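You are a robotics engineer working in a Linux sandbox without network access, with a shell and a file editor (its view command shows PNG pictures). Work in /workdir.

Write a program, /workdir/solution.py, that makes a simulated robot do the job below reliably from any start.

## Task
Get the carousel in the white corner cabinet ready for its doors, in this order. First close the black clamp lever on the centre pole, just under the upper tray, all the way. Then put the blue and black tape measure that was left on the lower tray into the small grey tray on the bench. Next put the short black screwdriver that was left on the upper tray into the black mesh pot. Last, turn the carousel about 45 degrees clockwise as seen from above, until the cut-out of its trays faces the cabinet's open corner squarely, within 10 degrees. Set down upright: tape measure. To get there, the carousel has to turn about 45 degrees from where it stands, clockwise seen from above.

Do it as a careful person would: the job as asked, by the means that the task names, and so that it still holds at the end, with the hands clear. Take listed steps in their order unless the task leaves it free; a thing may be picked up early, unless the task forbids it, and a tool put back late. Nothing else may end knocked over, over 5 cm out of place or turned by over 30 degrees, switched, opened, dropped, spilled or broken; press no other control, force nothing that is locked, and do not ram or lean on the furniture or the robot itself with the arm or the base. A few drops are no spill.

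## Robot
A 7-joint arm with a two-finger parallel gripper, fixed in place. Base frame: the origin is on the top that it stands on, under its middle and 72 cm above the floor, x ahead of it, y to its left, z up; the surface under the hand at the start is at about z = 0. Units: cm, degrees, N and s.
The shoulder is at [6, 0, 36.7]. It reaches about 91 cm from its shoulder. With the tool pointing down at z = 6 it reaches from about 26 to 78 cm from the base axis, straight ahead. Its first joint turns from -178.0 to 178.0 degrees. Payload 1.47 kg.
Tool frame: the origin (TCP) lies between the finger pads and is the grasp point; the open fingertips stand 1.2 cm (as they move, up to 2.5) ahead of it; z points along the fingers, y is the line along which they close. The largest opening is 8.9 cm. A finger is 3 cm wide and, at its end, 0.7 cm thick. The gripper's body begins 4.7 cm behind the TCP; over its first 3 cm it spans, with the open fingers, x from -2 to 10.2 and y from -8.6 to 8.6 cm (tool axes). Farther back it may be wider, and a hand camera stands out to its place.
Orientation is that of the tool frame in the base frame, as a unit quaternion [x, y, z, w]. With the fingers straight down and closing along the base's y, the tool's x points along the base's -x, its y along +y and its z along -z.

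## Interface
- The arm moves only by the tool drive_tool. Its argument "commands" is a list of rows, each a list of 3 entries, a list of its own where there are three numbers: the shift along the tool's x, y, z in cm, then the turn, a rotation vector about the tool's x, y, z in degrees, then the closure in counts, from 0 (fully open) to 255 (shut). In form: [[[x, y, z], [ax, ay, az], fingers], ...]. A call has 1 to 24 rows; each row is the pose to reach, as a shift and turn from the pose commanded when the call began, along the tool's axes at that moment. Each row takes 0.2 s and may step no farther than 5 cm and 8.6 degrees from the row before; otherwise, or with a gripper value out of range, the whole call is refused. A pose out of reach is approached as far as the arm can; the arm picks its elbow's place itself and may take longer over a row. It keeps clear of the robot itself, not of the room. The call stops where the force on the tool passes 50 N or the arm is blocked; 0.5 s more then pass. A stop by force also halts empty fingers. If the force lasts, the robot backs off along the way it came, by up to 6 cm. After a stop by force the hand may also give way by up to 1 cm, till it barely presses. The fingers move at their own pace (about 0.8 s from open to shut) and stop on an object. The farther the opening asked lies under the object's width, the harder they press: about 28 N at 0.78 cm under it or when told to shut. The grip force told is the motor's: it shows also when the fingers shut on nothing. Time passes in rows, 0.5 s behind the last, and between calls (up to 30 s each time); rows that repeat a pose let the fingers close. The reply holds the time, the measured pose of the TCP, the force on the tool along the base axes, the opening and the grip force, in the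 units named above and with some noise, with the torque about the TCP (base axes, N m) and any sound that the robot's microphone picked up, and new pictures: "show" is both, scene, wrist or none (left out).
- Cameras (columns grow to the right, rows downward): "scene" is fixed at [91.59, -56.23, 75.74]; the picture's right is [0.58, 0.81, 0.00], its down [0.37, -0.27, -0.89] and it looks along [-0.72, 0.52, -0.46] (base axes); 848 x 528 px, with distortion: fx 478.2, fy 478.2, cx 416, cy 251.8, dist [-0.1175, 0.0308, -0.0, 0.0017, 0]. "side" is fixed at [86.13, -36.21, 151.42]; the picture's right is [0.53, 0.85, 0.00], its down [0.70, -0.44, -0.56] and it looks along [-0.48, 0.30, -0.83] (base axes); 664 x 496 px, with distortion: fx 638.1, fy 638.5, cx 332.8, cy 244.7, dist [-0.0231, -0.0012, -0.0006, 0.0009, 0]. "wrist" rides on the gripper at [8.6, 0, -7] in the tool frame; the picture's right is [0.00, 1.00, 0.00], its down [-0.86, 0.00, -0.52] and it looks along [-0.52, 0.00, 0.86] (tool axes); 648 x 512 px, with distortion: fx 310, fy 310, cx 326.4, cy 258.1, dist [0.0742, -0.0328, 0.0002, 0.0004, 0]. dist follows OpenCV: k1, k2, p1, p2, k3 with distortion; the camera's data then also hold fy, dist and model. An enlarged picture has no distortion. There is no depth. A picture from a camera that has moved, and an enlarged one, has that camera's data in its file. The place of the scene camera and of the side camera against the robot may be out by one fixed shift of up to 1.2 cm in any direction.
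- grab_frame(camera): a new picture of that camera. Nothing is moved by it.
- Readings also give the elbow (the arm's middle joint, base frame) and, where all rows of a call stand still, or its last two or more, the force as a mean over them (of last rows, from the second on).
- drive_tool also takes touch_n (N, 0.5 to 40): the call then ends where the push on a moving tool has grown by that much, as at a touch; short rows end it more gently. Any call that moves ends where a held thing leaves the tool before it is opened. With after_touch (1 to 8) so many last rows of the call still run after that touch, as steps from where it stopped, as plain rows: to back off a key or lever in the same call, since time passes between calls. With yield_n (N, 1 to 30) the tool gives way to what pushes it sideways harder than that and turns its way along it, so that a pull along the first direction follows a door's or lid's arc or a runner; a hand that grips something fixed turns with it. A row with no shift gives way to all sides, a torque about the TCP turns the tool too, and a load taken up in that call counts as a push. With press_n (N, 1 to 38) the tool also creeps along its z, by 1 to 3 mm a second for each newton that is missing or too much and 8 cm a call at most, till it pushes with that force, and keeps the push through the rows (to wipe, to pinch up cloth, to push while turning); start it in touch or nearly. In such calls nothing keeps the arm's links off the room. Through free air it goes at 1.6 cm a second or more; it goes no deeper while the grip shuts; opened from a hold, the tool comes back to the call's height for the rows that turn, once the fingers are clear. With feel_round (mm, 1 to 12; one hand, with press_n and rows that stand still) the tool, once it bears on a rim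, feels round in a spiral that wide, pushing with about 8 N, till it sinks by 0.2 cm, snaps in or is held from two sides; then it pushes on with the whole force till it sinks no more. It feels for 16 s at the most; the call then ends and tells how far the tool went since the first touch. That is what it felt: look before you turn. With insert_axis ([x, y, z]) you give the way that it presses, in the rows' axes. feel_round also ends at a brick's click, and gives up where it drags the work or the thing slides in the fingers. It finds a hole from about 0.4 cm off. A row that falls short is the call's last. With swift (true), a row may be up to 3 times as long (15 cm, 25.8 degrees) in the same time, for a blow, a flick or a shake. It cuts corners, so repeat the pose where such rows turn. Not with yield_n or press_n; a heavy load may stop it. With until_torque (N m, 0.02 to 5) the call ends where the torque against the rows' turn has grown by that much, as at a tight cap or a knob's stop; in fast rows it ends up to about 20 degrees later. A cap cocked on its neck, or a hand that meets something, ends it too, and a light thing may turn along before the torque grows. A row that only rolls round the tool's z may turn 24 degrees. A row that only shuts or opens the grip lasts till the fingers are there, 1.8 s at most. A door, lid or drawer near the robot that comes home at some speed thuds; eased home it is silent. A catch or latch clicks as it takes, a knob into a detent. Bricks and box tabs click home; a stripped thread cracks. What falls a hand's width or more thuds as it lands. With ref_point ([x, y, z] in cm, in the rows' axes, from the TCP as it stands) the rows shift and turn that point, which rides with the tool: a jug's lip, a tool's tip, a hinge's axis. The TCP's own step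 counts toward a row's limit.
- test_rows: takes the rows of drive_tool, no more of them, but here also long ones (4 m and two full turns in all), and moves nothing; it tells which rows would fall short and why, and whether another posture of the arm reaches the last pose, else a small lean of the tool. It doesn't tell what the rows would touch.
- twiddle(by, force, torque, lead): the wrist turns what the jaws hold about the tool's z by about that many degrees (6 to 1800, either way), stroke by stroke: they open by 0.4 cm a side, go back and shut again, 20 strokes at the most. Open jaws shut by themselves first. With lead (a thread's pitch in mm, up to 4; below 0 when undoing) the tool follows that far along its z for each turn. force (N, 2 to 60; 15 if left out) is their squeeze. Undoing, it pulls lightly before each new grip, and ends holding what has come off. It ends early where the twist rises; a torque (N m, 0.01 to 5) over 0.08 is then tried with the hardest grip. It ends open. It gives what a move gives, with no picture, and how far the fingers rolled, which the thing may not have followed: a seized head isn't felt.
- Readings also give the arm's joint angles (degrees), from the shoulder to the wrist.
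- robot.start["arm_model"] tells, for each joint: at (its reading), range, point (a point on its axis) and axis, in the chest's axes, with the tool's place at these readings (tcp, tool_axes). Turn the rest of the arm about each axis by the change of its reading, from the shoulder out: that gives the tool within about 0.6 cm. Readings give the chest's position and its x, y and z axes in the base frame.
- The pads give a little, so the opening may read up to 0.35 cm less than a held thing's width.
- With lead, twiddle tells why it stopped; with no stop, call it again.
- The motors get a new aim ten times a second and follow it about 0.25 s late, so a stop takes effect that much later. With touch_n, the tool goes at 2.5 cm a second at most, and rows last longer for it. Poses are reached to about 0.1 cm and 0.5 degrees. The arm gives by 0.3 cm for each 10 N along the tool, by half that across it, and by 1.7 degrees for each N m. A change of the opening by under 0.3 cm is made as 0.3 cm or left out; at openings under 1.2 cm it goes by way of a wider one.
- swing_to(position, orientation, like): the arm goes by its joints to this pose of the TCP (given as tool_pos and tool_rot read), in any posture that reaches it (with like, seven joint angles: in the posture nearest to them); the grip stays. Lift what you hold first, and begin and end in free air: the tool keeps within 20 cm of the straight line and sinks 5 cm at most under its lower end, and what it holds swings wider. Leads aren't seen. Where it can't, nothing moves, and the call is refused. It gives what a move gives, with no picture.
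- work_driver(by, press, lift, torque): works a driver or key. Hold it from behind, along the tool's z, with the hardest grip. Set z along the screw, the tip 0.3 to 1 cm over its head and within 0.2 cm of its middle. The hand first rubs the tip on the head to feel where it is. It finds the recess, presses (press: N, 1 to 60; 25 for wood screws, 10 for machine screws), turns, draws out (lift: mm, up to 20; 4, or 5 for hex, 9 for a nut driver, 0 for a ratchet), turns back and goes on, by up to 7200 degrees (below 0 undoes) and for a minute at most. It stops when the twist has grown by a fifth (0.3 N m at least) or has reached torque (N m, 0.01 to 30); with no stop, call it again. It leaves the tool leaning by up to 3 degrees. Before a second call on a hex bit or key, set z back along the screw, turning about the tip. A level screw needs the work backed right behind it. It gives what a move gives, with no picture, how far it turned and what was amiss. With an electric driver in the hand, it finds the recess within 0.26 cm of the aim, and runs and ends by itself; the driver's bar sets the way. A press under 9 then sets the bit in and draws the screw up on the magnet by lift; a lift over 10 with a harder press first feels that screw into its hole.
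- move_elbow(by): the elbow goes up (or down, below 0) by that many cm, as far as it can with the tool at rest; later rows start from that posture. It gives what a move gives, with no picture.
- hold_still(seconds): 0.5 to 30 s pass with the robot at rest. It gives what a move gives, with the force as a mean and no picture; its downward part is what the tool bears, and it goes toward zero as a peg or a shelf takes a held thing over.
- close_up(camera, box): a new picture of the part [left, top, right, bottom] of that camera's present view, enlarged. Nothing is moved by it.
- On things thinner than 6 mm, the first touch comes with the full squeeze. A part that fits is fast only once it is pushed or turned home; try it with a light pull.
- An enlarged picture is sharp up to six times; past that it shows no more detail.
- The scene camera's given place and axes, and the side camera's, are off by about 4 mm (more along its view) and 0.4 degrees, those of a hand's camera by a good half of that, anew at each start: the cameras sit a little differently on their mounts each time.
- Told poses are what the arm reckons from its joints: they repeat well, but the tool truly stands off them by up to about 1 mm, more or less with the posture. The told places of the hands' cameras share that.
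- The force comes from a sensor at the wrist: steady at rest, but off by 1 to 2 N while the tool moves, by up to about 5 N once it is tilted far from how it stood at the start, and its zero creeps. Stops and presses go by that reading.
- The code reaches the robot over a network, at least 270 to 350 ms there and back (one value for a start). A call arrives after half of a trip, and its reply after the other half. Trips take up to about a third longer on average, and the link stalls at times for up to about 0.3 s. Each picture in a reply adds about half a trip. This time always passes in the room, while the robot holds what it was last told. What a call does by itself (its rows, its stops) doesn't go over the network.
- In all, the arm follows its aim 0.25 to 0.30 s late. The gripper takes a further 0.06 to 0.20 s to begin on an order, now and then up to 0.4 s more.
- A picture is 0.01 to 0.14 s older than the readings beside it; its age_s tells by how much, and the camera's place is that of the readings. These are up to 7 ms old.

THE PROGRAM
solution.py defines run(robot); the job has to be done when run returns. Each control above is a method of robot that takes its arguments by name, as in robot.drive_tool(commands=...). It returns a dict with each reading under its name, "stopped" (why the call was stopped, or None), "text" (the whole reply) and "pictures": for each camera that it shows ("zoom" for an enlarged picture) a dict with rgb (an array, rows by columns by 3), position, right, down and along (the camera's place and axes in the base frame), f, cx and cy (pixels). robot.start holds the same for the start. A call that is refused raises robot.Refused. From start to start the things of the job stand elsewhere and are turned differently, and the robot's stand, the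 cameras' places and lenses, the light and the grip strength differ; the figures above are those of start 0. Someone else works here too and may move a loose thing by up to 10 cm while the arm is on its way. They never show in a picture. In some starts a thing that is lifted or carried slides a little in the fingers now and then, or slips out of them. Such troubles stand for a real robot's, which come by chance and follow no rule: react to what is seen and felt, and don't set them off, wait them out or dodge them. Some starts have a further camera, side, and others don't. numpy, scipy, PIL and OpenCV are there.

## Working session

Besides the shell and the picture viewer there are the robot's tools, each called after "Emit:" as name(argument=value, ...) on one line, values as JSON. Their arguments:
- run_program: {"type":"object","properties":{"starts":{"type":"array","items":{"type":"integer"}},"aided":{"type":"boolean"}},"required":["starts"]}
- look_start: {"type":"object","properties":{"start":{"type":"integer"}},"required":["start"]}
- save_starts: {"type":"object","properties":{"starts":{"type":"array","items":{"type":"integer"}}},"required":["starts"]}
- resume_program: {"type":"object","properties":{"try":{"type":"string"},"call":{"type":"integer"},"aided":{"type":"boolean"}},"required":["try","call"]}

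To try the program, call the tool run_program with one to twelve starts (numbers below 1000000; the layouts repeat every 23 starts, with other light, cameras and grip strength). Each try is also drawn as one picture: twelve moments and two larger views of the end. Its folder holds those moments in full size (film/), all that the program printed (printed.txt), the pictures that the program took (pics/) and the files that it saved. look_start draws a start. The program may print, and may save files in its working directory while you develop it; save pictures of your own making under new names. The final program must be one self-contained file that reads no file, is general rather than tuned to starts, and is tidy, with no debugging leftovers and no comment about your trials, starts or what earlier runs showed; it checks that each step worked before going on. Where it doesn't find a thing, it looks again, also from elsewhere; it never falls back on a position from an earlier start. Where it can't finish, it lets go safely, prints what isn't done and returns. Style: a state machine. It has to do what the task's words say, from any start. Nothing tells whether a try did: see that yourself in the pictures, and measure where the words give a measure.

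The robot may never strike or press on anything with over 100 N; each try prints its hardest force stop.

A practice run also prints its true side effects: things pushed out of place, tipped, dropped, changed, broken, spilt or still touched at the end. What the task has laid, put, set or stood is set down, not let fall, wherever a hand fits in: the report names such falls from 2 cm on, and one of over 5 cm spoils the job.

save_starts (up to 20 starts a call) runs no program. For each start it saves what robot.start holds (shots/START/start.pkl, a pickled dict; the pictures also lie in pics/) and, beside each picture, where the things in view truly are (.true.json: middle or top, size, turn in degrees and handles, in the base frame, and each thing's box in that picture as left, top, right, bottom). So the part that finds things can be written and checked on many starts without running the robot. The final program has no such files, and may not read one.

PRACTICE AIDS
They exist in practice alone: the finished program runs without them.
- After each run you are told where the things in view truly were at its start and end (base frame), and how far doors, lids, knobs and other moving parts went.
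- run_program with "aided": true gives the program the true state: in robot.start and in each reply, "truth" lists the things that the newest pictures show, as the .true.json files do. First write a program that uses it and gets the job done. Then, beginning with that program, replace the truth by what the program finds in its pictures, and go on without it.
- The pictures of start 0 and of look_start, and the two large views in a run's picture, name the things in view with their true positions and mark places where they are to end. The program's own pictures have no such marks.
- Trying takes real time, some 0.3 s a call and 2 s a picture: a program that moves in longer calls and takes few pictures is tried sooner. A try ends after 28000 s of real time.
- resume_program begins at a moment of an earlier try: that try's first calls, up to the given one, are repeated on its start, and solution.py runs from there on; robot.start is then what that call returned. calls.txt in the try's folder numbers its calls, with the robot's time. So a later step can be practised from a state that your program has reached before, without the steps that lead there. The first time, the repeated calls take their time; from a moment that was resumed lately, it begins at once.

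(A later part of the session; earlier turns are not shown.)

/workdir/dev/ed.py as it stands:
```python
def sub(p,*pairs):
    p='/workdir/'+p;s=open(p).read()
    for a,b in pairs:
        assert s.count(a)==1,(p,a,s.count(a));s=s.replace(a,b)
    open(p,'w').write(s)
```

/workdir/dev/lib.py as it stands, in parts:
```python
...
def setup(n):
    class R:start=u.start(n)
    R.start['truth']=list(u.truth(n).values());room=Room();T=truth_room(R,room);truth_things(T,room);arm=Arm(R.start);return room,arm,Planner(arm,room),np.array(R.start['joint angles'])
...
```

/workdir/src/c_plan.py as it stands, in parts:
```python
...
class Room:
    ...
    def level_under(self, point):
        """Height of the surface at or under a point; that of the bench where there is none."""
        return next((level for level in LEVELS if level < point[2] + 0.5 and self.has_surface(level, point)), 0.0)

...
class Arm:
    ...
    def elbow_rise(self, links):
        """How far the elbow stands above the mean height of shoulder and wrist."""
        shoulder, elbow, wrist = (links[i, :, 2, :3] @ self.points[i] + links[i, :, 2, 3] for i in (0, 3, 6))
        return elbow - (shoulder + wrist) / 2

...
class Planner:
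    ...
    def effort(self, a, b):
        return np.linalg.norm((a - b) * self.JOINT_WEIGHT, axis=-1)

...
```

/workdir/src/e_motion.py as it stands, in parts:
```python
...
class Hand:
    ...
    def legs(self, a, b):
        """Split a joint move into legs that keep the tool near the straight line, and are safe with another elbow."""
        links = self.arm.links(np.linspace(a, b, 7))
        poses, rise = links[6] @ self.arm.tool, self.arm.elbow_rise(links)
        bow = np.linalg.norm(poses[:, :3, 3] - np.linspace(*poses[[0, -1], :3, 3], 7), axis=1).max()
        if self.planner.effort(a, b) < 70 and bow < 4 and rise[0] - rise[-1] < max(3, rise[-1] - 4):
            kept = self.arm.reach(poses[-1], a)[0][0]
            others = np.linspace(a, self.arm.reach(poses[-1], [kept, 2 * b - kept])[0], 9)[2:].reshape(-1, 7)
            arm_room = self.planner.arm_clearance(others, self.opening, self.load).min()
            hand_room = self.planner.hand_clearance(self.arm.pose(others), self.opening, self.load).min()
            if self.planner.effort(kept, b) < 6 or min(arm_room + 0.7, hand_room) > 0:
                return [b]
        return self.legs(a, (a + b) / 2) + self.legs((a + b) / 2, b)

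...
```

```bash
cd /workdir; cat src/d_vision.py
```

```text
# ---------------------------------------------------------------- pictures

def sample(image, pixels):
    """Interpolated values of an image at pixels of any shape."""
    flat = np.asarray(pixels, np.float32).reshape(-1, 2)
    rows = np.pad(flat, ((0, 1024 - len(flat) % 1024), (0, 0))).reshape(-1, 1024, 2)
    values = cv2.remap(image, rows, None, cv2.INTER_LINEAR, borderMode=cv2.BORDER_REPLICATE)
    return values.reshape(-1, *image.shape[2:])[:len(flat)].reshape(pixels.shape[:-1] + image.shape[2:])


def blur(image, sigma):
    return cv2.GaussianBlur(image, (0, 0), sigma)


def grid(*ranges):
    return np.stack(np.meshgrid(*ranges, indexing="ij"), -1).reshape(-1, len(ranges))


def span(reach, step):
    return np.arange(-reach, reach + step / 2, step)


class View:
    """A picture with its camera. The mount is the error in the camera's told place."""

    def __init__(self, picture, mount=np.eye(4)):
        self.light = np.log(np.asarray(picture["rgb"], np.float32) + 12)
        self.gray = self.light.mean(2)
        self.told = frame(picture["position"], np.column_stack([picture[k] for k in ("right", "down", "along")]))
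        self.pose, self.f = self.told @ mount, picture["f"]
        self.scale = np.array([self.f, picture.get("fy", self.f)])
        self.centre = np.array([picture["cx"], picture["cy"]])
        self.dist = np.array(picture.get("dist", np.zeros(5)), float)
        self.clear = np.zeros(self.gray.shape, np.float32)
        self.clear[2:-2, 2:-2] = 1

    @property
    def eye(self):
        return self.pose[:3, 3]

    def depth(self, points):
        return (points - self.eye) @ self.pose[:3, 2]

    def project(self, points):
        """Pixels of points; those behind the camera land far outside the picture."""
        p = to_local(self.pose, points)
        depth = np.maximum(p[..., 2], 1e-3)
        x, y = p[..., 0] / depth, p[..., 1] / depth
        k1, k2, p1, p2, k3 = self.dist
        r2 = np.minimum(x * x + y * y, 2.2)
        gain = 1 + r2 * (k1 + r2 * (k2 + r2 * k3))
        xy = np.clip(x * y, -2, 2)
        bent = np.stack([x * gain + 2 * p1 * xy + p2 * (r2 + 2 * np.minimum(x * x, 2)),
                         y * gain + 2 * p2 * xy + p1 * (r2 + 2 * np.minimum(y * y, 2))], -1)
        return np.clip(bent * self.scale + self.centre, -9000, 9000)

    def hide(self, balls):
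        """Mark what balls (x, y, z, radius) cover as unseen."""
        for *point, radius in balls:
            ahead = unit(point - self.eye)
            if self.depth(point) > radius and ahead @ self.pose[:3, 2] > 0.4:
                rim = to_base(tool_frame(point, ahead, self.pose[:3, 1]), arc(radius, 0, 340, 18))
                cv2.fillConvexPoly(self.clear, self.project(rim).astype(np.int32), 0)

    def sees(self, pixels):
        return sample(self.clear, pixels) > 0.5

    def shows(self, points):
        return self.sees(self.project(points))

    def rays(self, pixels):
        """Directions through pixels, in the camera's axes."""
        matrix = np.array([[self.scale[0], 0, self.centre[0]], [0, self.scale[1], self.centre[1]], [0, 0, 1]])
        flat = cv2.undistortPoints(np.asarray(pixels, float).reshape(-1, 1, 2), matrix, self.dist)[:, 0]
        return unit(np.column_stack([flat, np.ones(len(flat))]))


# ---------------------------------------------------------------- finding the cabinet

class EdgeMap:
    """How well a picture shows an edge of each direction within some pixels of each place."""

    BINS = 16

    def __init__(self, view, spread):
        self.view = view
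        dy, dx = np.gradient(blur(view.light, 1.0), axis=(0, 1))
        power = (dx * dx + dy * dy).sum(2)
        strength = power / (power + 0.002) * view.clear
        doubled = np.arctan2(2 * (dx * dy).sum(2), (dx * dx - dy * dy).sum(2))
        maps = []
        for k in range(self.BINS):
            response = blur(strength * np.exp(12 * (-np.cos(doubled - 2 * np.pi * k / self.BINS) - 1)), 1.0)
            maps.append(blur(cv2.dilate(response, np.ones((2 * spread + 1,) * 2)), 0.5 + spread / 2))
        self.maps = np.array(maps) - np.mean(maps, 0)

    def support(self, points, tangents):
        pixels = self.view.project(points)
        along = self.view.project(points + 0.2 * tangents) - pixels
        k = np.round(np.arctan2(along[..., 1], along[..., 0]) / np.pi * self.BINS).astype(int) % self.BINS
        x, y = (np.clip(pixels[..., i] + 0.5, 0, self.maps.shape[2 - i] - 1).astype(int) for i in (0, 1))
        return self.maps[k, y, x] * self.view.clear[y, x]


def cabinet_edges(step):
    """Points and tangents on the straight edges of the cabinet, its doors and the bench, in the cabinet frame."""
    lines = [((PANEL_FRONT, side, 3), (PANEL_FRONT, side, 80)) for side in (PANEL_INNER, PANEL_OUTER)]
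    lines += [((b, a, z), (b, a, top)) for (a, b, z), (_, _, top) in lines]
    lines += [((PANEL_BACK, PANEL_OUTER, 3), (PANEL_BACK, PANEL_OUTER, 80)), ((0, 0, 12), (0, 0, 70)),
              ((PANEL_BACK, PANEL_OUTER, 0), (PANEL_FRONT, PANEL_OUTER, 0)), ((BENCH_EDGE, 30, 0), (BENCH_EDGE, 120, 0))]
    for left, right in DOOR_SIDES:
        corners = np.array([(left, DOOR_ENDS[1]), (left, DOOR_ENDS[0]), (right, DOOR_ENDS[0]), (right, DOOR_ENDS[1])])
        lines += [((*a, DOOR_TOP), (*b, DOOR_TOP)) for a, b in zip(corners, corners[1:])]
    edges = [(p, unit(b - a)) for a, b in np.array(lines, float)
             for p in np.linspace(a, b, int(np.linalg.norm(b - a) / step) + 2)[1:-1]]
    return np.array(edges).swapaxes(0, 1) @ rot(Z, 45)


def edge_support(maps, places, step):
    """How well the cabinet's edges show for each of its places (x, y, yaw)."""
    points, tangents = cabinet_edges(step)
    scores = []
    for some in np.array_split(places, len(places) // 2000 + 1):
        back = rot(Z, -some[:, 2])
        placed = points @ back + some[:, None] * [1, 1, 0], tangents @ back
        scores.append(sum(m.support(*placed).mean(1) for m in maps))
    return np.concatenate(scores)


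def guess_cabinet(views):
    """The cabinet's rough frame: anywhere within reach, with its open corner towards the robot."""
    far, side, yaw = grid(np.arange(45, 90, 3.0), span(39, 3.0), np.arange(0, 360, 3.0)).T
    places = np.column_stack([(-far[:, None] * heading(yaw) - side[:, None] * heading(yaw + 90))[:, :2], yaw])
    nearby = grid(*[span(1, 1)] * 3)
    for spread, keep, step in ((7, 150, 10), (4, 30, 5), (2, 8, 3), (1, 1, 2)):
        maps = [EdgeMap(view, spread) for view in views]
        for _ in range(3 if spread < 7 else 1):
            if spread < 7:
                places = np.unique((places[:, None] + nearby * spread / 3).reshape(-1, 3).round(2), axis=0)
            places = places[np.argsort(-edge_support(maps, places, step))[:keep]]
    return flat_frame(*places[0])


def rib_shift(view, carousel, level):
    """The shift of the carousel, up to 4 cm, that lays its ribs on the dark lines in the picture."""
    cell, reach = 0.2, 4.0
    axis = span(RAIL_RADIUS + reach, cell)
    x, y = np.meshgrid(axis, axis)
    pixels = view.project(to_base(carousel, np.stack([x, y, np.full_like(x, level)], -1)))
    lines = cv2.morphologyEx(blur(sample(view.gray, pixels), 0.8), cv2.MORPH_BLACKHAT, np.ones((7, 7)))
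    lines = np.minimum(lines, 0.2) * view.sees(pixels)
    rim = int(reach / cell)
    x, y = x[rim:-rim, rim:-rim], y[rim:-rim, rim:-rim]
    off_rib = np.abs(np.hypot(x, y)[..., None] - RIB_RADII).min(-1)
    pattern = ((off_rib < 0.4) - 0.8 / 2.7 * (off_rib >= 0.4) * (off_rib < 1.75)) * (np.abs(bearing((x, y))) > RIB_END)
    match = cv2.matchTemplate(lines, pattern.astype(np.float32), cv2.TM_CCORR)
    row, column = np.unravel_index(match.argmax(), match.shape)
    return carousel[:3, :3] @ [column * cell - reach, row * cell - reach, 0]


def rib_marks(view, centre, bearings):
    """Look across each rib at each bearing: where its middle is, whether it shows, and whether it could."""
    across = span(1.4, 0.05)
    pixels = view.project(centre + (RIB_RADII[:, None, None] + across)[..., None] * heading(bearings)[:, None])
    profiles = np.lib.stride_tricks.sliding_window_view(sample(view.gray, pixels), 29, axis=-1)
    depth = profiles @ np.concatenate([np.ones(7) / 14, -np.ones(15) / 15, np.ones(7) / 14])
    slope = profiles[..., :7].mean(-1) - profiles[..., -7:].mean(-1)
    best = depth.argmax(-1)[..., None].clip(1, depth.shape[-1] - 2)
    before, peak, after = (np.take_along_axis(depth, best + i, -1)[..., 0] for i in (-1, 0, 1))
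    middle = across[14 + best[..., 0]] + 0.05 * np.clip((before - after) / (2 * (before - 2 * peak + after) - 1e-9), -1, 1)
    could = view.sees(pixels).all(-1) & (np.linalg.norm(pixels[..., -1, :] - pixels[..., 0, :], axis=-1) > 8)
    could &= (np.abs(np.take_along_axis(slope, best, -1)[..., 0]) < 0.1) & (peak < 0.5)
    points = centre + (RIB_RADII[:, None] + middle)[..., None] * heading(bearings)
    return points, could & (peak > 0.07) & (peak >= np.maximum(before, after)), could


def rib_turn(view, cabinet, level, expected):
    """The carousel's turn from where its ribs end, or None if no end is in sight."""
    bearings = np.arange(-130, 130, 0.5)
    centre = to_base(cabinet, level * Z)
    points, shows, could = rib_marks(view, centre, bearings + bearing(cabinet[:3, 0]))
    shows &= np.abs(np.linalg.norm(points - centre, axis=-1) - RIB_RADII[:, None]) < 0.25
    votes = (shows - 0.5 * could)[2:].sum(0)
    turns = expected + span(60, 0.25)
    fit = (np.abs(bearings - turns[:, None]) > RIB_END) @ votes
    best = fit.argmax()
    rivals = np.abs(turns - turns[best]) > 4
    return turns[best] if fit[best] - fit[rivals].max() > 6 else None


class RibFit:
    """Fits the pole's place and the wrist camera's mount to all the rib marks seen so far."""

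    DOUBT = np.array([0.2, 0.2, 0.5, 0.25, 0.25, 0.25, 20, 20])

    def __init__(self):
        self.sightings, self.error = [], np.zeros(6)

    @property
    def mount(self):
        return self.mount_of(self.error)

    @staticmethod
    def mount_of(error):
        return frame(error[:3], Rotation.from_rotvec(error[3:6], degrees=True).as_matrix())

    def add(self, view, carousel, level):
        """Take in a picture of a tray. Returns the pole's place, or None if too few ribs agree."""
        pole, sighting, error = carousel[:3, 3], None, self.error
        for _ in range(2):
            view.pose = view.told @ self.mount_of(error)
            bearings = bearing(carousel[:3, 0]) + np.arange(RIB_END + 5, 355 - RIB_END, 2.0)
            points, shows, _ = rib_marks(view, pole + level * Z, bearings)
            if shows.sum() < 80:
                break
            pixels = view.project(points[shows])
            outward = unit(points[shows] - pole - level * Z)
            weight = np.minimum(np.linalg.norm(view.project(points[shows] + 0.1 * outward) - pixels, axis=1) * 10, 12)
            sighting = view.told, view.rays(pixels), RIB_RADII[np.nonzero(shows)[0]], level, weight
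            x = least_squares(self.misses, [*error, 0, 0], args=(pole, [*self.sightings, sighting]), loss="cauchy").x
            agree = np.abs(self.misses(x, pole, [sighting])[:-8]) < 1.5
            error, pole = x[:6], pole + [*x[6:], 0]
        if sighting is None or agree.sum() < max(80, 0.6 * len(agree)) or np.abs(error / self.DOUBT[:6]).max() > 5:
            view.pose = view.told @ self.mount
            return None
        self.sightings, self.error = [*self.sightings[-7:], sighting], error
        view.pose = view.told @ self.mount
        return pole

    def misses(self, x, pole, sightings):
        parts = []
        for told, rays, radii, level, weight in sightings:
            camera = told @ self.mount_of(x)
            ways = rays @ camera[:3, :3].T
            hits = camera[:3, 3] + ways * (level - camera[2, 3]) / ways[:, 2:]
            parts.append(2 * weight * (np.linalg.norm(hits[:, :2] - pole[:2] - x[6:], axis=1) - radii))
        return np.concatenate([*parts, 2 * x / self.DOUBT])


def lever_opening(view, carousel):
    """How far the lever stands open, from where its dark blade lies in the picture; None if it is not seen."""
    pieces = list(zip(LEVER_SPINE[1:], LEVER_SPINE[2:]))
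    blade = np.vstack([np.linspace(a, b, 9)[1:-1] for a, b in pieces])
    normals = np.repeat([unit((b - a)[::-1] * [1, -1]) for a, b in pieces], 7, axis=0)
    across = blade + np.array([-1.3, -0.25, 0, 0.25, 1.3])[:, None, None] * normals
    openings = np.arange(-8.0, LEVER_TRAVEL + 12)
    pixels = view.project(to_base(carousel, [lever_points(across, opening) for opening in openings]))
    shade = sample(blur(view.gray, 1.5), pixels)
    fit = (np.tanh((shade[:, [0, -1]].min(1) - shade[:, 1:-1].max(1)) / 0.2) * view.sees(pixels).all(1)).mean(1)
    return openings[fit > 0.8 * fit.max()].mean() if fit.max() > 0.25 else None


# ---------------------------------------------------------------- finding things

def lathe(profile, axis=Z, count=16):
    """Points of a turned body, from (place along the axis, radius) pairs."""
    spokes = rot(axis, np.arange(count) * 360 / count) @ np.roll(axis, 1)
    return np.vstack([at * axis + radius * spokes for at, radius in profile])


def rounded_box(half, radius, z):
    return np.vstack([arc(radius, a, a + 90, 3, z) + np.sign(heading(a + 45)) * [*(half - radius), 0]
                      for a in range(0, 360, 90)])


# A part of a thing is convex and darker than its surroundings in some mix of the colours (lighter, if its weight is
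# negative). A part with a face counts only from that side. A rest is the thing's pose round the middle of its blot,
# with that middle's height. The blot is the radius of a ring that clears the thing.
Part = namedtuple("Part", "points weight colours face", defaults=(None,))
Looks = namedtuple("Looks", "parts rests blot size yaws tries")
DARK, BLUE, WARM, GREY = (0.8, 0.6, 0.6), (0.0, 8.0, -8.0), (2.4, 1.6, 0.0), (10.0, 0.0, -7.5)


def tape_parts():
    side = [(-3.5, -3.35), (3.5, -3.35), (3.47, 0), (2.55, 2.5), (1.35, 3.25), (0, 3.4), (-1.3, 3.15), (-2.6, 2.5),
            (-3.3, 1.25), (-3.62, -0.1)]
    case = [(x * shrink, y, z * shrink) for x, z in side for y, shrink in ((-1.55, 0.94), (-1.35, 1), (1.35, 1), (1.55, 0.94))]
    discs = [lathe([(1.56 * side, 2.8), (1.8 * side, 2.45)], Y) + [-0.16, 0, 0.08] for side in (-1, 1)]
    button = to_base(frame([2.12, 0, 2.64], rot(Y, 35)), lathe([(0, 0.93), (0.4, 0.78)], Z, 8))
    return [Part(np.vstack([case, *discs]), 1.0, (3.0, 0.6, -0.9)), Part(discs[0], 0.8, BLUE, -Y),
            Part(discs[1], 0.8, BLUE, Y), Part(button, 0.7, BLUE, unit(X + 1.4 * Z))]


def leaning_drivers():
    """The ways that the screwdriver can stand in the pot, on its tip, in the pot's frame."""
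    poses = [flat_frame(0, 0, yaw) @ frame([x, y, POT_FLOOR], rot(Y, 90 + lean)) @ frame(-DRIVER_TIP * X)
             for yaw, lean, x, y in grid(np.arange(0, 360, 15), np.arange(5, 61, 5), span(3.5, 0.7), span(1, 1))]
    poses = np.array(poses)
    handle = np.linalg.norm((poses @ [-3.5, 0, 0, 1])[:, :2], axis=1)
    return poses[(handle > 1.4) & (handle < 2.6)]


HANDLE = Part(lathe([(-4.55, 1.08), (-4.07, 1.7), (-3, 1.82), (0.28, 1.3), (0.43, 1.05)], X, 12), 0.7, DARK)
LOOKS = {
    "handle": Looks([HANDLE], [], 3.6, 6.5, [], 0),
    "tape": Looks(tape_parts(), [(frame(0 * Z, axes), height) for axes, height in TAPE_STANCES], 5.5, 6.0,
                  np.arange(0, 360, 15), 100),
    "driver": Looks([HANDLE, Part(lathe([(3.3, 0.3), (4.3, 0.3), (DRIVER_TIP, 0.12)], X, 8), 0.3, DARK, X)],
                    [(shifted(DRIVER_REST, [2.4, 0, -1.6]), 1.6)], 3.6, 6.5, np.arange(0, 360, 10), 100),
    "pot": Looks([Part(lathe([(POT_HEIGHT - 0.2, 4.17)], Z, 32), 0.35, WARM),
                  Part(lathe([(POT_HEIGHT - 0.2, 3.75)], Z, 32), -0.3, WARM),
                  Part(lathe([(0.1, 4.05), (0.6, 4.05)], Z, 24), 0.35, WARM)], [(frame(-3 * Z), 3.0)], 7.5, 8.5, np.zeros(1), 4000),
    "bin": Looks([Part(np.vstack([rounded_box(BIN_HALF + 0.12, 0.9, BIN_HEIGHT - 0.1),
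                                  rounded_box(BIN_HALF - 0.3, 0.7, 0.1)]), 1.0, GREY)],
                 [(frame(-2 * Z), 2.0)], 10.5, 11.0, np.arange(0, 180, 15), 600)}


class Finder:
    """Lays the outline of a thing on a picture."""

    DIRECTIONS = heading(np.arange(0, 360, 12.0))[:, :2].T
    SHARES = (np.arange(48) + 0.5) / 48

    def __init__(self, name, view):
        self.looks, self.view, self.images = LOOKS[name], view, {}

    def image(self, colours, gap):
        key = colours, max(round(2 * np.log2(gap)), 0)
        if key not in self.images:
            mix = self.view.light @ np.float32(colours)
            self.images[key] = blur(np.minimum(mix, 0) if colours == BLUE else mix, 0.6 * 2 ** (key[1] / 2))
        return self.images[key]

    def outline(self, points, poses):
        """Evenly spaced pixels on the convex outline of the points at each pose, and the outward normals there."""
        pixels = self.view.project(points @ poses[:, :3, :3].swapaxes(1, 2) + poses[:, None, :3, 3])
        corners = np.take_along_axis(pixels, (pixels @ self.DIRECTIONS).argmax(1)[..., None], 1)
        sides = np.roll(corners, -1, 1) - corners
        lengths = np.linalg.norm(sides, axis=-1) + 1e-6
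        ends = np.cumsum(lengths, 1)
        along = self.SHARES * ends[:, -1:]
        row, k = np.arange(len(poses))[:, None], (along[..., None] > ends[:, None]).sum(-1)
        tangents = sides[row, k] / lengths[row, k, None]
        spots = corners[row, k] + tangents * (along - ends[row, k] + lengths[row, k])[..., None]
        return spots, tangents[..., ::-1] * [1, -1]

    def shares_in_sight(self, poses):
        return np.mean([self.view.sees(self.outline(part.points, poses)[0]) for part in self.looks.parts], (0, 2))

    def scores(self, poses, reach):
        """For each pose, from -1 to 1: the contrast across the outline, taken this far to both sides."""
        view, total, weights = self.view, 0, 0
        gap = np.clip(reach * view.f / max(np.median(view.depth(poses[:, :3, 3])), 5), 1, 20)
        to_eye = np.einsum("ni,nij->nj", unit(view.eye - poses[:, :3, 3]), poses[:, :3, :3])
        for points, weight, colours, face in self.looks.parts:
            if face is not None:
                weight = weight * np.clip(3 * (to_eye @ face + (0.93 if face is X else -0.1)), 0, 1)
            image, (spots, normals) = self.image(colours, gap), self.outline(points, poses)
            contrast = np.tanh(sample(image, spots + gap * normals) - sample(image, spots - gap * normals))
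            seen = view.sees(spots)
            total += weight * (contrast * seen).sum(1) / np.maximum(seen.sum(1), 0.7 * len(self.SHARES))
            weights += np.abs(weight)
        return total / np.maximum(weights, 0.45 * sum(abs(part.weight) for part in self.looks.parts))

    def score(self, pose, reach=0.2):
        return self.scores(pose[None], reach)[0]

    @staticmethod
    def moved(pose, moves, axes):
        """The pose after each move: two shifts in the plane of the axes, and a turn in it."""
        poses = np.tile(pose, (len(moves), 1, 1))
        poses[:, :3, 3] += moves[:, :2] @ axes[:, :2].T
        poses[:, :3, :3] = rot(axes[:, 2], moves[:, 2]) @ pose[:3, :3]
        return poses

    def refine(self, pose, reaches=(0.3, 0.15), axes=np.eye(3)):
        """Slide and turn a pose in a plane, by default on its level, until the outline fits best."""
        moves = grid(span(1, 1), span(1, 1), 80 / self.looks.size * span(int(len(self.looks.yaws) > 1), 1))
        for reach in reaches:
            for step in (reach, reach / 2.5):
                for _ in range(12):
                    poses = self.moved(pose, step * moves, axes)
                    best = (self.scores(poses, reach) - 1e-5 * moves.any(1)).argmax()
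                    pose = poses[best]
                    if not moves[best].any():
                        break
        return pose

    def search_plane(self, pose, axes):
        """The best fit among the poses that are a little shifted, and far turned, in the plane of the axes."""
        moves = grid(span(3.5, 0.5), span(3.5, 0.5), span(120, 10))
        poses = self.moved(pose, moves, axes)
        best = np.argsort(np.abs(moves) @ [0.01, 0.01, 0.0005] - self.scores(poses, 0.3))[:12]
        return max((self.refine(p, (0.2, 0.1), axes) for p in [pose, *poses[best]]), key=self.score)

    def blots(self, room, level, height, near, within, count):
        """Points this high over a surface at which the picture has a blot of the thing's size and colours."""
        view = self.view
        points = grid(span(within, 0.9), span(within, 0.9), [0]) + [*near[:2], level + height]
        points = points[view.shows(points) & room.has_surface(level, points) & (view.depth(points) > 5)]
        for above in (other for other in LEVELS if level + height < other < view.eye[2]):
            share = (above - level - height) / (view.eye[2] - level - height)
            points = points[~room.has_surface(above, points + share * (view.eye - points))]
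        if len(points) <= count:
            return points
        ring = self.looks.blot * (view.f / view.depth(points))[:, None, None] * self.DIRECTIONS.T[::2]
        middle, size, likeness = view.project(points)[:, None], np.median(ring[:, 0, 0]), 0
        for colours in {part.colours for part in self.looks.parts}:
            image = self.image(colours, 0.1 * size)
            inside = cv2.erode(image, np.ones((int(size) | 1,) * 2)) if colours == BLUE else image
            likeness += np.tanh(1.5 * (sample(image, middle + ring) - sample(inside, middle + 0.2 * ring)) - 0.5).mean(1)
        return points[np.argsort(-likeness)[:count]]

    def search(self, room, levels, near, within):
        """The best poses of the thing at rest, each in a place or a stance of its own, best first."""
        fits, yaws = [], self.looks.yaws
        for level, (rest, height) in itertools.product(levels, self.looks.rests):
            points = self.blots(room, level, height, near, within, self.looks.tries)
            poses = np.tile(np.eye(4), (len(points), len(yaws), 1, 1))
            poses[..., :3, :3], poses[..., :3, 3] = rot(Z, yaws), points[:, None]
            poses = (poses @ rest).reshape(-1, 4, 4)
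            scores = self.scores(poses, 0.5) if len(poses) else np.zeros(0)
            for _ in range(4):
                if scores.max(initial=0) > 0.15:
                    best = poses[scores.argmax()]
                    fits.append(self.refine(best, (0.5, 0.25)))
                    other = np.linalg.norm(poses[:, :3] - best[:3], axis=1) @ [2, 0, 0, 1] > 2.5
                    poses, scores = poses[other], scores[other]
        return sorted(fits, key=self.score, reverse=True)
```

```bash
cd /workdir; cat dev/run.py; cat dev/dbg.py; cat dev/lib.py; cat dev/g12.py; cat dev/mk.sh
```

```text
def _report(eyes,name,pose):
    T={t['name']:t for t in eyes.robot.log[-1]['truth'] or []}
    if pose is None: print('    spot',name,None);return
    o=''
    if NAMES[name] in T:
        t=T[NAMES[name]];TP=truth_pose(t,name);o='err %s yaw %.1f tilt %s'%(np.round((pose[:3,3]-TP[:3,3]),2),wrap(bearing(pose[:3,0])-bearing(TP[:3,0]),180 if name=='bin' else 360),t.get('tilt'))
    print('    spot',name,np.round(pose[:3,3],1),'%.0f'%bearing(pose[:3,0]),'score %.2f'%Finder(name,eyes.view(eyes.robot.log[-1]['pic'])).score(pose),o)
def _wrap(cls,n,after):
    f=getattr(cls,n)
    def g(s,*a,**k):
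        if hasattr(s,'robot') and n not in('study_tray','square_up','spot'): s.robot.tag=n+' '+' '.join(x for x in a if isinstance(x,str))
        t=time.process_time();r=f(s,*a,**k);after(s,r,time.process_time()-t,*a);return r
    setattr(cls,n,g)
def _cab(s):
    room=s.room;o='    cab %s yaw %.2f turn %.2f mount %s'%(np.round(room.cabinet[:2,3],2),bearing(room.cabinet[:3,0]),room.turn,np.round(s.ribs.error,2))
    T={t['name']:t for t in s.robot.log[-1]['truth'] or []}
    if 'carousel' in T: o+=' true %s %.1f'%(T['carousel']['pivot'][:2],T['carousel']['now'])
    print(o)
_wrap(Eyes,'find',lambda s,r,t,n:_report(s,n,r))
_wrap(Eyes,'confirm',lambda s,r,t,n:_report(s,n,r))
_wrap(Eyes,'study_tray',lambda s,r,t,*a:(print('    study',r),_cab(s)))
_wrap(Eyes,'square_up',lambda s,r,t:_cab(s))
_wrap(Eyes,'measure_lever',lambda s,r,t:print('    lever',r))
_wrap(Eyes,'tape_is_in_bin',lambda s,r,t:(print('    in bin',r),_report(s,'tape',s.room.things['tape'])))
_wrap(Eyes,'driver_is_in_pot',lambda s,r,t:print('    in pot',r))
_wrap(Strategist,'transfer',lambda s,r,t,n,q,f:print('    grasp w',r[0].width,'twist',r[0].twist,'flat',r[0].flat,'lean %.0f'%np.degrees(np.arccos(-(s.room.things[n]@r[0].tool)[2,2])),'cam',np.sign((s.room.things[n]@r[0].tool)[2,0]),'staged',bool(r[2]),'%.1fs'%t))
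def _inhand(job,r,t,*a):
    T={t['name']:t for t in job.hand.robot.log[-1]['truth'] or []}
def _peek(s,r,t,n):
    T={t['name']:t for t in s.robot.log[-1]['truth'] or []};k=NAMES['tape' if n=='bin' else 'driver']
    if k in T and JOB: 
        d=to_local(s.hand.pose,T[k]['centre'])-np.linalg.inv(JOB[0].grasp.tool)[:3,3]
        print('    inhand',np.round(d,2),'!!! slid' if np.linalg.norm(d)>0.6 else '')
_wrap(Eyes,'peek',_peek)
_wrap(Eyes,'changed_grasp',lambda s,r,t,n,g:print('    changed',None if r is None else np.round(np.hstack(offset(g,r)),1)))
JOB=[]
def run(robot):
    robot=Tap(robot)
    import io,sys,contextlib,traceback
    buf=io.StringIO()
    try:
        with contextlib.redirect_stdout(buf):
            try: JOB[:]=[Job(robot)];JOB[0].run()
            except Exception: print('CRASH',traceback.format_exc())
    finally:
        robot.save();open('full.txt','w').write(buf.getvalue())
        for l in buf.getvalue().split('\n'):
            if any(k in l for k in ('setback','!!!','Not done','job is done','REFUSED','Error','CRASH')): print(l[:150])

import pickle,time
def truth_room(robot,room):
    T={t['name']:t for t in robot.start['truth']}
    C=T['carousel'];P=np.array(C['pivot'][:2]);h=np.array(C['handles'])[:,:2].mean(0)-P
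    room.cabinet=flat_frame(P[0],P[1],round((bearing(h)-C['now'])/45)*45);room.turn=C['now']
    return T
class Tap:
    """logs every call"""
    def __init__(s,robot,verbose=True): s.r=robot;s.start=robot.start;s.Refused=robot.Refused;s.log=[];s.moves=[];s.verbose=verbose;s.tag='';s.n=0;s.hard=None;s.last=robot.start
    def __getattr__(s,n):
        f=getattr(s.r,n)
        def g(**k):
            s.n+=1
            try: r=f(**k)
            except s.Refused as e: print('  #%d REFUSED'%s.n,n,e); raise
            if s.verbose:
                if n=='swing_to': s.say('  #%d swing'%s.n,r['t'],np.round(k['like']).astype(int).tolist(),'dev %.1f'%np.abs(np.array(r['joint angles'])-k['like']).max(),r['tool_pos'],r['grip_width'],r['contact_force'],r['stopped'] or '',[l for l in r['text'].split('\n') if 'hear' in l] or '')
                elif n in('drive_tool','hold_still'): s.say('  #%d'%s.n,n[:5],r['t'],len(k.get('commands',[])),r['tool_pos'],'F',r['contact_force'],'w',r['grip_width'],r['grasp_force'],(r['stopped'] or '')[:60],[l for l in r['text'].split('\n') if 'sound' in l or 'hear' in l] or '')
            h=r.get('hardest press of base, trunk or arm so far')
            if h and h!=s.hard: s.hard=h;print('  !!! HARD PRESS',h)
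            if 'tool_pos' in r: s.moves.append((s.n,n,k,{a:b for a,b in r.items() if a not in('pictures','truth')}))
            for c,p in r.get('pictures',{}).items():
                s.log.append(dict(tag=s.tag,cam=c,n=s.n,pic=p,truth=r.get('truth'),q=s.last['joint angles'],pos=s.last['tool_pos'],rot=s.last['tool_rot'],w=s.last['grip_width']) if hasattr(s,'last') else dict(tag=s.tag,cam=c,n=s.n,pic=p,truth=r.get('truth')))
            if 'tool_pos' in r: s.last=r
            return r
        return g
    def say(s,*a): print(*a)
    def save(s): pickle.dump(s.log,open('log.pkl','wb'));pickle.dump(s.moves,open('moves.pkl','wb'))
NAMES={'tape':'tape measure','driver':'stubby screwdriver','pot':'pen pot','bin':'grey fittings tray'}
def truth_pose(t,n):
    if n=='bin': return flat_frame(*t['top'][:2],t['yaw'])
    if n=='pot': return flat_frame(*t['centre'][:2],0)
    if n=='driver': return flat_frame(*t['centre'][:2],t['yaw'],t['centre'][2]-1.7)@DRIVER_REST
    return flat_frame(*t['centre'][:2],t['yaw'],t['centre'][2])
def truth_things(T,room):
    for n,k in NAMES.items():
        if k in T: room.things[n]=truth_pose(T[k],n)
import sys,time,glob,pickle;sys.path.insert(0,'/workdir')
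import u
exec(''.join(open(f).read() for f in sorted(glob.glob('/workdir/src/[a-z]*.py')))+open('/workdir/dev/dbg.py').read())
def setup(n):
    class R:start=u.start(n)
    R.start['truth']=list(u.truth(n).values());room=Room();T=truth_room(R,room);truth_things(T,room);arm=Arm(R.start);return room,arm,Planner(arm,room),np.array(R.start['joint angles'])
def logpose(e): return frame(e['pos'],Rotation.from_quat(e['rot']).as_matrix())
HE={0:[-0.05,-0.05,0.47,0.03,-0.06,0.18],7:[0.17,-0.1,-0.52,0.12,0.3,-0.1]}
def calpic(s,i,M=None):
    L=pickle.load(open(f'/workdir/runs/006_start{s}/log.pkl','rb'));p=dict(L[i]['pic']);x=HE[s]
    cam=View(p).pose
    if L[i]['cam']=='zoom':
        j=i
        while L[j]['cam']=='zoom': j-=1
        base=View(L[j]['pic']).pose
    else: base=cam
    P=base@frame(x[:3],Rotation.from_rotvec(x[3:],degrees=True).as_matrix())@np.linalg.inv(base)@cam
    if M is not None: P=np.linalg.inv(M)@P
    p.update(position=P[:3,3],right=P[:3,0],down=P[:3,1],along=P[:3,2]);return p
import os
from lib import *
from multiprocessing import Pool
cv2.setNumThreads(1)
def one(a):
    seed,name,mode=a;R=np.random.default_rng(seed);n=seed%23
    room,arm,pl,q0=setup(n);room.lever_opening=0;S=Strategist(pl);t0=time.time()
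    if name=='driver': room.things['tape']=room.things['bin']@frame(3.65*Z)
    del room.things[name]
    while 1:
        if 'bench' in mode: lev=0;x,y=R.uniform(35,110),R.uniform(-35,35)
        else: lev=UPPER_TRAY if name=='driver' else LOWER_TRAY;x,y=R.uniform(10,40),R.uniform(-22,12)
        rest=DRIVER_REST if name=='driver' else (frame(3.35*Z) if 'up' in mode else frame(3.55*Z,rot(Y,R.choice([-98,90]))) if 'back' in mode else frame(1.8*Z,rot(X,R.choice([90,-90]))))
        P=room.cabinet@flat_frame(x,y,R.uniform(0,360),lev)@rest
        if not room.has_surface(lev,P[:3,3]) or room.over_bench(P[:3,3])<4 or room.level_under(P[:3,3]*[1,1,0]+(lev+12)*Z)!=lev: continue
        b=LOAD_BALLS[name];pts=to_base(P,b[:,:3])
        if lev: gap=(-outside_rail(to_local(room.carousel,pts))-b[:,3]).min()
        else: gap=(room.distance(pts*[1,1,0]+3*Z)-np.minimum(b[:,3],2.9)).min()
        if gap>0 and (gap<(0.5 if seed%2 else 3) or 'rail' not in mode): break
    room.things[name]=P;c=np.linalg.inv(room.cabinet)@P;o='%3d L%2d %s (%.0f %.0f) yaw %4.0f gap %.1f '%(seed,n,name,c[0,3],c[1,3],bearing(c[:3,0]),gap)
    for k in range(3):
        try: g,first,st=S.transfer(name,q0,[])
        except Setback as e: o+=' FAIL';break
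        T=pick_course(room.things[name],g)[3]
        last=arm.reach(pick_course(room.things[name],g)[-1],first)[0][0]
        P=room.things.pop(name);w=S.places(name,st or S.goals(name),g,last,bool(st))
        if not w: o+=' NOPLACE';break
        goal=w[0][0]@np.linalg.inv(g.tool)
        o+='| w%.1f g%.1f lean %.0f '%(g.width,g.gap,np.degrees(np.arccos(-T[2,2])))
        if not st: break
        o+='STAGE z%.0f '%goal[2,3];room.things[name]=goal
    return o+' %.0fs'%(time.time()-t0)
if __name__=='__main__':
    res=list(Pool(2).imap(one,[(s,sys.argv[1],sys.argv[2]) for s in eval(sys.argv[3])]))
    for r in res:
        if 'FAIL' in r or 'NOPL' in r or len(sys.argv)>4 or r.count('STAGE')>1: print(r)
    print(Counter(' '.join(w for w in r.split() if w[0]=='w' or w in('FAIL','NOPLACE') or w[0]=='z') for r in res), max(float(r.split()[-1][:-1]) for r in res))
#!/bin/bash
cd /workdir; cat src/[a-h]*.py dev/dbg.py dev/$1 > solution.py
```

```bash
cd /workdir; head -c 2500 runs/021_start45/calls.txt; echo; grep -n "" runs/021_start45/printed.txt | head -80
```

```text
1 0.3 s grab_frame
2 0.9 s grab_frame
3 1.5 s grab_frame
4 6.6 s swing_to
5 7.0 s grab_frame
6 9.2 s swing_to
7 9.6 s grab_frame
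8 12.4 s swing_to
9 12.8 s grab_frame
10 13.6 s close_up
11 16.9 s swing_to
12 19.6 s swing_to
13 20.1 s grab_frame
14 20.9 s close_up
15 21.5 s grab_frame
16 22.3 s close_up
17 25.5 s swing_to
18 27.4 s swing_to
19 27.8 s grab_frame
20 29.5 s close_up
21 31.1 s grab_frame
22 33.9 s swing_to
23 34.4 s grab_frame
24 35.0 s close_up
25 37.5 s drive_tool
26 43.2 s swing_to
27 45.3 s swing_to
28 46.9 s swing_to
29 49.1 s swing_to
30 50.6 s swing_to
31 51.8 s swing_to
32 54.2 s swing_to
33 55.6 s swing_to
34 56.9 s swing_to
35 58.2 s swing_to
36 59.6 s swing_to
37 65.4 s drive_tool
38 68.1 s drive_tool
39 69.9 s drive_tool
40 72.3 s swing_to
41 73.9 s swing_to
42 75.6 s swing_to
43 78.4 s swing_to
44 80.6 s drive_tool
45 81.0 s grab_frame
46 81.6 s close_up
47 82.2 s grab_frame
48 84.9 s close_up
49 91.4 s drive_tool
50 95.1 s swing_to
51 96.8 s swing_to
52 98.4 s swing_to
53 100.5 s swing_to
54 102.2 s swing_to
55 104.3 s swing_to
56 104.7 s grab_frame
57 108.9 s drive_tool
58 110.8 s drive_tool
59 112.7 s drive_tool
60 119.0 s swing_to
61 120.3 s swing_to
62 121.8 s swing_to
63 123.0 s swing_to
64 124.4 s swing_to
65 125.8 s swing_to
66 127.5 s swing_to
67 128.8 s swing_to
68 130.9 s swing_to
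69 132.4 s swing_to
70 134.4 s swing_to
71 137.2 s swing_to
72 139.1 s swing_to
73 141.8 s swing_to
74 143.5 s swing_to
75 145.4 s drive_tool
76 145.8 s grab_frame
77 146.5 s close_up
78 148.3 s close_up
79 151.5 s swing_to
80 153.1 s swing_to
81 154.6 s swing_to
82 155.1 s grab_frame
83 156.9 s close_up
84 158.3 s close_up
85 162.2 s swing_to
86 162.6 s grab_frame
87 164.2 s close_up
88 168.2 s drive_tool
89 170.4 s swing_to
90 170.9 s grab_frame
91 175.7 s drive_tool
92 177.5 s drive_tool
93 180.5 s drive_tool
94 182.7 s swing_to
95 184.3 s swing_to
96 184.8 s grab_frame
97 186.8 s drive_tool
98 187.2 s grab_frame
99 187.9 s grab_frame
100 190.8 s drive_tool
101 192.2 s drive_tool
102 196.3 s drive_tool
103 199.6 s drive_tool
104 201.1 s drive_tool
105 204.0 s drive_tool
106 206.2 s swing_to
107 208.0 s drive_tool
108 208.4 s grab_frame
109 209.1 s close_up
110 210.9 s close_up
111 214.6 s swing_to
112 216.4 s swing_to
113 217.9 s swing_to
114 220.2 s swing_to
115 220.7 s grab_frame
116 222.2 s close_up
117 226.6 s drive_tool
118 228.2 s swing_to
119 228.6 s grab_frame
120 233.4 s drive_tool
121 236.4 s drive_tool
122 238.6 s drive_tool
123 2
1:  setback: the held thing left the fingers
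2:The job is done.
```

```bash
cd /workdir/dev; cat > w1.py <<'E'
import pickle,glob,numpy as np
rows=[]
for r in sorted(glob.glob('../runs/021*')):
    M=pickle.load(open(r+'/moves.pkl','rb'))
    for a,b in zip(M,M[1:]):
        if b[1]=='swing_to' and a[1]=='swing_to' and b[0]==a[0]+1:
            rows.append((np.linalg.norm(np.subtract(a[3]['tool_pos'],b[3]['tool_pos'])),np.abs(np.subtract(a[3]['joint angles'],b[3]['joint angles'])).max(),b[3]['t']-a[3]['t']))
R=np.array(rows)
for lo,hi in ((0,3),(3,6),(6,10),(10,15),(15,22),(22,35),(35,99)):
    s=R[(R[:,0]>=lo)&(R[:,0]<hi)]
    print(lo,hi,len(s),np.round(np.percentile(s[:,2],[0,25,50]),2),np.round(np.median(s[:,1])))
for lo,hi in ((0,5),(5,10),(10,15),(15,22),(22,35),(35,60),(60,199)):
    s=R[(R[:,1]>=lo)&(R[:,1]<hi)]
    if len(s):print('deg',lo,hi,len(s),np.round(np.percentile(s[:,2],[0,25,50]),2))
E
python w1.py; cat ../runs/021_start45/full.txt | sed -n '/tape: place/,/driver: pick/p' | cut -c1-200 | head -70
```

```text
0 3 66 [1.  1.2 1.3] 8.0
3 6 128 [1.1 1.2 1.3] 9.0
6 10 84 [1.2 1.4 1.6] 22.0
10 15 49 [1.2 1.5 1.7] 24.0
15 22 46 [1.3  1.5  1.95] 17.0
22 35 42 [1.3  1.6  1.75] 28.0
35 99 3 [1.8 2.2 2.6] 34.0
deg 0 5 56 [1.  1.1 1.2]
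deg 5 10 68 [1.1 1.2 1.3]
deg 10 15 56 [1.2  1.3  1.35]
deg 15 22 81 [1.3 1.4 1.5]
deg 22 35 97 [1.5 1.6 1.7]
deg 35 60 47 [1.7  1.85 2.  ]
deg 60 199 13 [2.2 2.3 2.5]
tape: place
  #60 swing 119.0 [-13, 79, 73, 121, -9, 76, -54] dev 1.2 [10.12, 36.12, 21.32] 3.2 [-2.1, 0.5, -5.3]  
  #61 swing 120.3 [-17, 77, 72, 123, -5, 80, -46] dev 1.0 [10.85, 33.26, 22.05] 3.2 [-1.3, 0.5, -4.9]  
  #62 swing 121.8 [-23, 75, 69, 125, -3, 88, -39] dev 1.2 [12.09, 27.68, 22.36] 3.2 [-2.0, 0.9, -5.6]  
  #63 swing 123.0 [-25, 74, 67, 126, -4, 91, -37] dev 1.4 [12.76, 25.67, 22.05] 3.2 [-1.9, 0.8, -5.7]  
  #64 swing 124.4 [-30, 74, 65, 125, -8, 93, -37] dev 1.7 [15.58, 22.7, 19.56] 3.2 [-1.9, 1.1, -5.3]  
  #65 swing 125.8 [-33, 74, 65, 121, -14, 94, -39] dev 1.9 [20.06, 21.65, 17.14] 3.2 [-1.7, 0.7, -5.4]  
  #66 swing 127.5 [-42, 77, 81, 106, -42, 94, -59] dev 3.1 [40.84, 19.07, 15.61] 3.2 [-1.1, 0.5, -3.4]  
  #67 swing 128.8 [-44, 77, 82, 104, -45, 94, -61] dev 2.9 [43.38, 17.79, 15.97] 3.2 [-0.9, -0.1, -3.4]  
  #68 swing 130.9 [-49, 77, 85, 99, -51, 96, -71] dev 1.3 [49.9, 11.32, 16.97] 3.2 [-0.8, -0.2, -2.7]  
  #69 swing 132.4 [-52, 77, 85, 97, -53, 97, -74] dev 3.0 [51.38, 8.51, 17.22] 3.2 [-0.7, 0.2, -3.2]  
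  #70 swing 134.4 [-54, 77, 85, 96, -53, 99, -78] dev 3.4 [51.58, 5.4, 17.06] 3.2 [-0.6, 0.1, -3.0]  
  #71 swing 137.2 [-74, 77, 78, 89, -49, 115, -122] dev 1.1 [43.92, -16.49, 16.01] 3.2 [-1.0, 0.4, -3.7]  
  #72 swing 139.1 [-92, 75, 70, 80, -52, 122, -155] dev 3.8 [31.79, -32.76, 14.24] 0.0 [-3.2, -1.6, -1.1] the held thing left the tool; the commanded pose is now the measured one ['heard: thud']
  setback: the held thing left the fingers
tape: recover
tape: check_placed
  #73 swing 141.8 [-105, 73, 85, 106, -66, 111, -150] dev 3.1 [32.26, -32.31, 16.76] 0.0 [-0.8, 0.3, -0.5]  
  #74 swing 143.5 [-119, 70, 100, 132, -80, 102, -149] dev 2.9 [33.24, -30.66, 21.46] 0.0 [-0.5, 0.7, -0.7]  
  #75 drive 145.4 1 [33.24, -30.69, 21.46] F [-0.7, 0.5, -0.5] w 8.88 0.0  
    in bin False
    spot tape [ 34.4 -34.3   3.4] -72 score 0.93 err [ 0.15 -0.12  0.05] yaw -0.8 tilt 1
tape: pick
  #79 swing 151.5 [-124, 71, 102, 120, -68, 98, -105] dev 2.6 [33.21, -34.57, 25.03] 8.88 [-0.4, 0.0, 0.2]  
  #80 swing 153.1 [-126, 72, 103, 114, -63, 97, -84] dev 2.6 [32.81, -36.71, 27.2] 8.88 [-0.6, -0.2, -0.1]  
  #81 swing 154.6 [-128, 74, 104, 108, -58, 96, -62] dev 2.9 [32.26, -39.11, 29.62] 8.88 [-0.6, -0.8, 0.2]  
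  #85 swing 162.2 [-108, 69, 104, 108, -68, 106, 13] dev 3.6 [39.48, -33.2, 29.61] 8.88 [-0.4, 0.1, -0.2]  
    spot tape [ 34.3 -34.4   3.4] -72 score 0.62 err [ 0.14 -0.23  0.05] yaw -0.9 tilt 1
    grasp w 3.2 twist 0 flat False lean 8 cam -1.0 staged False 1.4s
  #88 drive 168.2 1 [39.46, -33.21, 29.6] F [-0.6, 0.1, -0.2] w 6.2 0.0  
  #89 swing 170.4 [-122, 74, 85, 118, -71, 81, 65] dev 3.2 [34.71, -35.47, 13.84] 6.2 [-0.2, -0.3, 0.2]  
    spot tape [ 34.3 -34.4   3.4] -72 score 0.83 err [ 0.14 -0.2   0.05] yaw -0.9 tilt 1
  #91 drive 175.7 9 [34.43, -34.55, 5.96] F [-0.2, -0.2, -0.1] w 6.2 0.0  
  #92 drive 177.5 1 [34.43, -34.55, 5.98] F [0.0, 0.1, 0.2] w 3.2 20.8  
  #93 drive 180.5 10 [34.36, -34.49, 12.97] F [-0.4, -0.1, -2.7] w 3.2 20.8  
tape: place
  #94 swing 182.7 [-126, 70, 85, 122, -69, 77, 57] dev 1.3 [33.24, -35.85, 14.81] 3.2 [0.0, -0.2, -2.7]  
  #95 swing 184.3 [-136, 68, 86, 124, -69, 81, 35] dev 1.8 [25.69, -38.17, 15.18] 3.2 [0.0, -0.1, -2.5]  
  #97 drive 186.8 4 [25.68, -33.23, 16.71] F [-0.2, -0.2, -3.1] w 3.2 20.6  
    spot bin [ 23.7 -39.9   0. ] 129 score 0.88 err [ 0.12 -0.08  0.  ] yaw 0.3 tilt None
    inhand [-0.17  0.    0.04] 
    changed None
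  #100 drive 190.8 5 [25.7, -38.12, 15.2] F [-0.6, -0.2, -2.7] w 3.2 20.6  
  #101 drive 192.2 2 [25.65, -38.4, 15.18] F [-0.5, -0.1, -2.6] w 3.2 21.0  
  #102 drive 196.3 16 [25.79, -38.37, 7.77] F [-0.2, -0.2, -2.8] w 3.2 21.0  
  #103 drive 199.6 18 [25.82, -38.4, 6.39] F [-0.3, -0.4, -2.8] w 3.2 20.3 stopped in row 11: the force on the tool changed by as much  
  #104 drive 201.1 1 [25.83, -38.4, 6.4] F [-0.2, -0.2, 0.2] w 4.56 0.1  
  #105 drive 204.0 10 [25.67, -38.35, 15.14] F [-0.2, -0.5, 0.0] w 4.56 0.1  
tape: check_placed
  #106 swing 206.2 [-144, 63, 99, 129, -67, 84, -4] dev 0.8 [24.32, -38.59, 23.08] 4.56 [-0.5, -0.5, -0.3]  
  #107 drive 208.0 1 [24.32, -38.61, 23.05] F [-0.5, -0.4, -0.3] w 8.88 0.0  
    in bin True
    spot tape [ 25.5 -38.4   3.4] -47 score 0.67 err [-0.14 -0.34 -0.35] yaw 3.7 tilt 1
driver: pick
```

```bash
cd /workdir/dev; cat > w2.py <<'E'
import pickle,glob,numpy as np,sys
from scipy.spatial.transform import Rotation as Ro
for r in sorted(glob.glob('../runs/'+sys.argv[1])):
    M=pickle.load(open(r+'/moves.pkl','rb'));R0=None;out=[]
    for m in M:
        w=m[3]['grip_width'];held=m[3]['grasp_force']>10 and w>0.3
        R=Ro.from_quat(m[3]['tool_rot']).as_matrix()
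        if held and R0 is None: R0=R;out.append('\n   w%.1f'%w)
        if not held: R0=None;continue
        if m[1]=='swing_to':
            u=R@R0.T@[0,0,1];out.append('%d/%d'%(np.degrees(np.arccos(u[2])),m[3]['tool_pos'][2]))
    print(r,' '.join(out))
E
python w2.py '021*'
```

```text
../runs/021_start32 
   w3.2 33/22 38/23 37/20 31/19 7/15 0/13 
   w3.6 39/49 41/48 39/47 19/48 3/47 0/47 
   w3.6 11/52 12/52 13/52 11/50 13/42 45/28 80/22 83/22
../runs/021_start34 
   w3.2 18/22 34/24 43/26 45/26 42/26 35/24 17/21 10/17 1/15 0/14 
   w3.5 10/49 0/47 
   w3.5 10/52 11/52 11/51 35/32 73/22
../runs/021_start39 
   w3.2 
   w6.7
../runs/021_start40 
   w3.2 36/21 40/22 35/19 0/13 
   w3.5 7/50 9/50 9/50 10/49 5/48 0/47 
   w3.5 8/51 10/52 8/51 11/40 32/31 52/25 73/22
../runs/021_start42 
   w3.2 12/21 13/21 13/20 20/14 23/13 23/14 24/15 24/16 24/16 22/16 15/15 0/13 
   w3.6 29/51 37/52 40/51 43/49 63/32 82/22
../runs/021_start43 
   w3.2 6/20 9/20 13/20 17/21 19/22 20/23 21/23 19/22 19/17 13/16 2/15 0/14 
   w5.2 1/48 1/48 0/47 
   w3.6 13/52 14/52 13/51 4/46 16/35 19/33 50/25 79/23 83/22
../runs/021_start44 
   w3.2 17/19 21/21 25/22 25/21 21/15 21/13 25/15 23/16 15/16 7/14 0/13 
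   w3.6 7/51 9/52 10/51 30/38 64/26 93/22
../runs/021_start45 
   w3.2 52/21 64/22 76/22 80/22 81/19 76/17 41/15 38/15 35/16 35/17 35/17 15/16 
   w3.2 2/14 0/15 
   w3.6 17/51 40/49 17/49 11/48 0/47 
   w3.6 5/52 4/52 5/50 37/33 72/23
```

```bash
cd /workdir/dev; cp -r ../src src_021; cat > e8.py <<'E'
from ed import sub
sub('src/e_motion.py',
('''        """Split a joint move into legs that keep the tool near the straight line, and are safe with another elbow."""
        links = self.arm.links(np.linspace(a, b, 7))
        poses, rise = links[6] @ self.arm.tool, self.arm.elbow_rise(links)
        bow = np.linalg.norm(poses[:, :3, 3] - np.linspace(*poses[[0, -1], :3, 3], 7), axis=1).max()
        if self.planner.effort(a, b) < 70''',
'''        """Split a joint move into legs that keep the tool near the straight line, and are safe with another elbow.

        Short legs are slow ones, so a load goes in short legs.
        """
        links = self.arm.links(np.linspace(a, b, 7))
        poses, rise = links[6] @ self.arm.tool, self.arm.elbow_rise(links)
        bow = np.linalg.norm(poses[:, :3, 3] - np.linspace(*poses[[0, -1], :3, 3], 7), axis=1).max()
        gentle = self.load is None or np.linalg.norm(poses[-1, :3, 3] - poses[0, :3, 3]) < 6
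        if gentle and self.planner.effort(a, b) < 70'''))
E
cat ed.py; python e8.py; cat > w3.py <<'E'
# where loads were carried: cab-frame TCP paths
from lib import *
out={'tape':[],'driver':[]}
for r in sorted(glob.glob('../runs/02[01]*'))+sorted(glob.glob('../runs/017*')):
    n=int(r.split('start')[1]);room,arm,pl,q0=setup(n%23)
    M=pickle.load(open(r+'/moves.pkl','rb'));prev=None
    for m in M:
        w=m[3]['grip_width'];held=m[3]['grasp_force']>10 and w>2
        p=np.array(m[3]['tool_pos'])
        if held and prev is None: name='tape' if p[2]<30 and w<3.35 or w>6 else 'driver'
        if held and prev is not None:
            k=max(1,int(np.linalg.norm(p-prev)/2))
            out[name]+=[(n%23,*x) for x in np.linspace(prev,p,k+1)[1:]]
        prev=p if held else None
pickle.dump(out,open('paths.pkl','wb'))
for name in out:
    c=Counter()
    for n,*p in out[name]:
        room=setup(n)[0] if 0 else None
    print(name,len(out[name]))
rooms={n:setup(n)[0] for n in range(23)}
for name in out: print(name,Counter(rooms[n].level_under(np.array(p)) for n,*p in out[name]))
E
OMP_NUM_THREADS=1 python w3.py
```

```text
def sub(p,*pairs):
    p='/workdir/'+p;s=open(p).read()
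    for a,b in pairs:
        assert s.count(a)==1,(p,a,s.count(a));s=s.replace(a,b)
    open(p,'w').write(s)
tape 1213
driver 963
tape Counter({0.0: 670, 5.8: 356, 9.4: 187})
driver Counter({0.0: 589, 40.9: 217, 5.8: 157})
```

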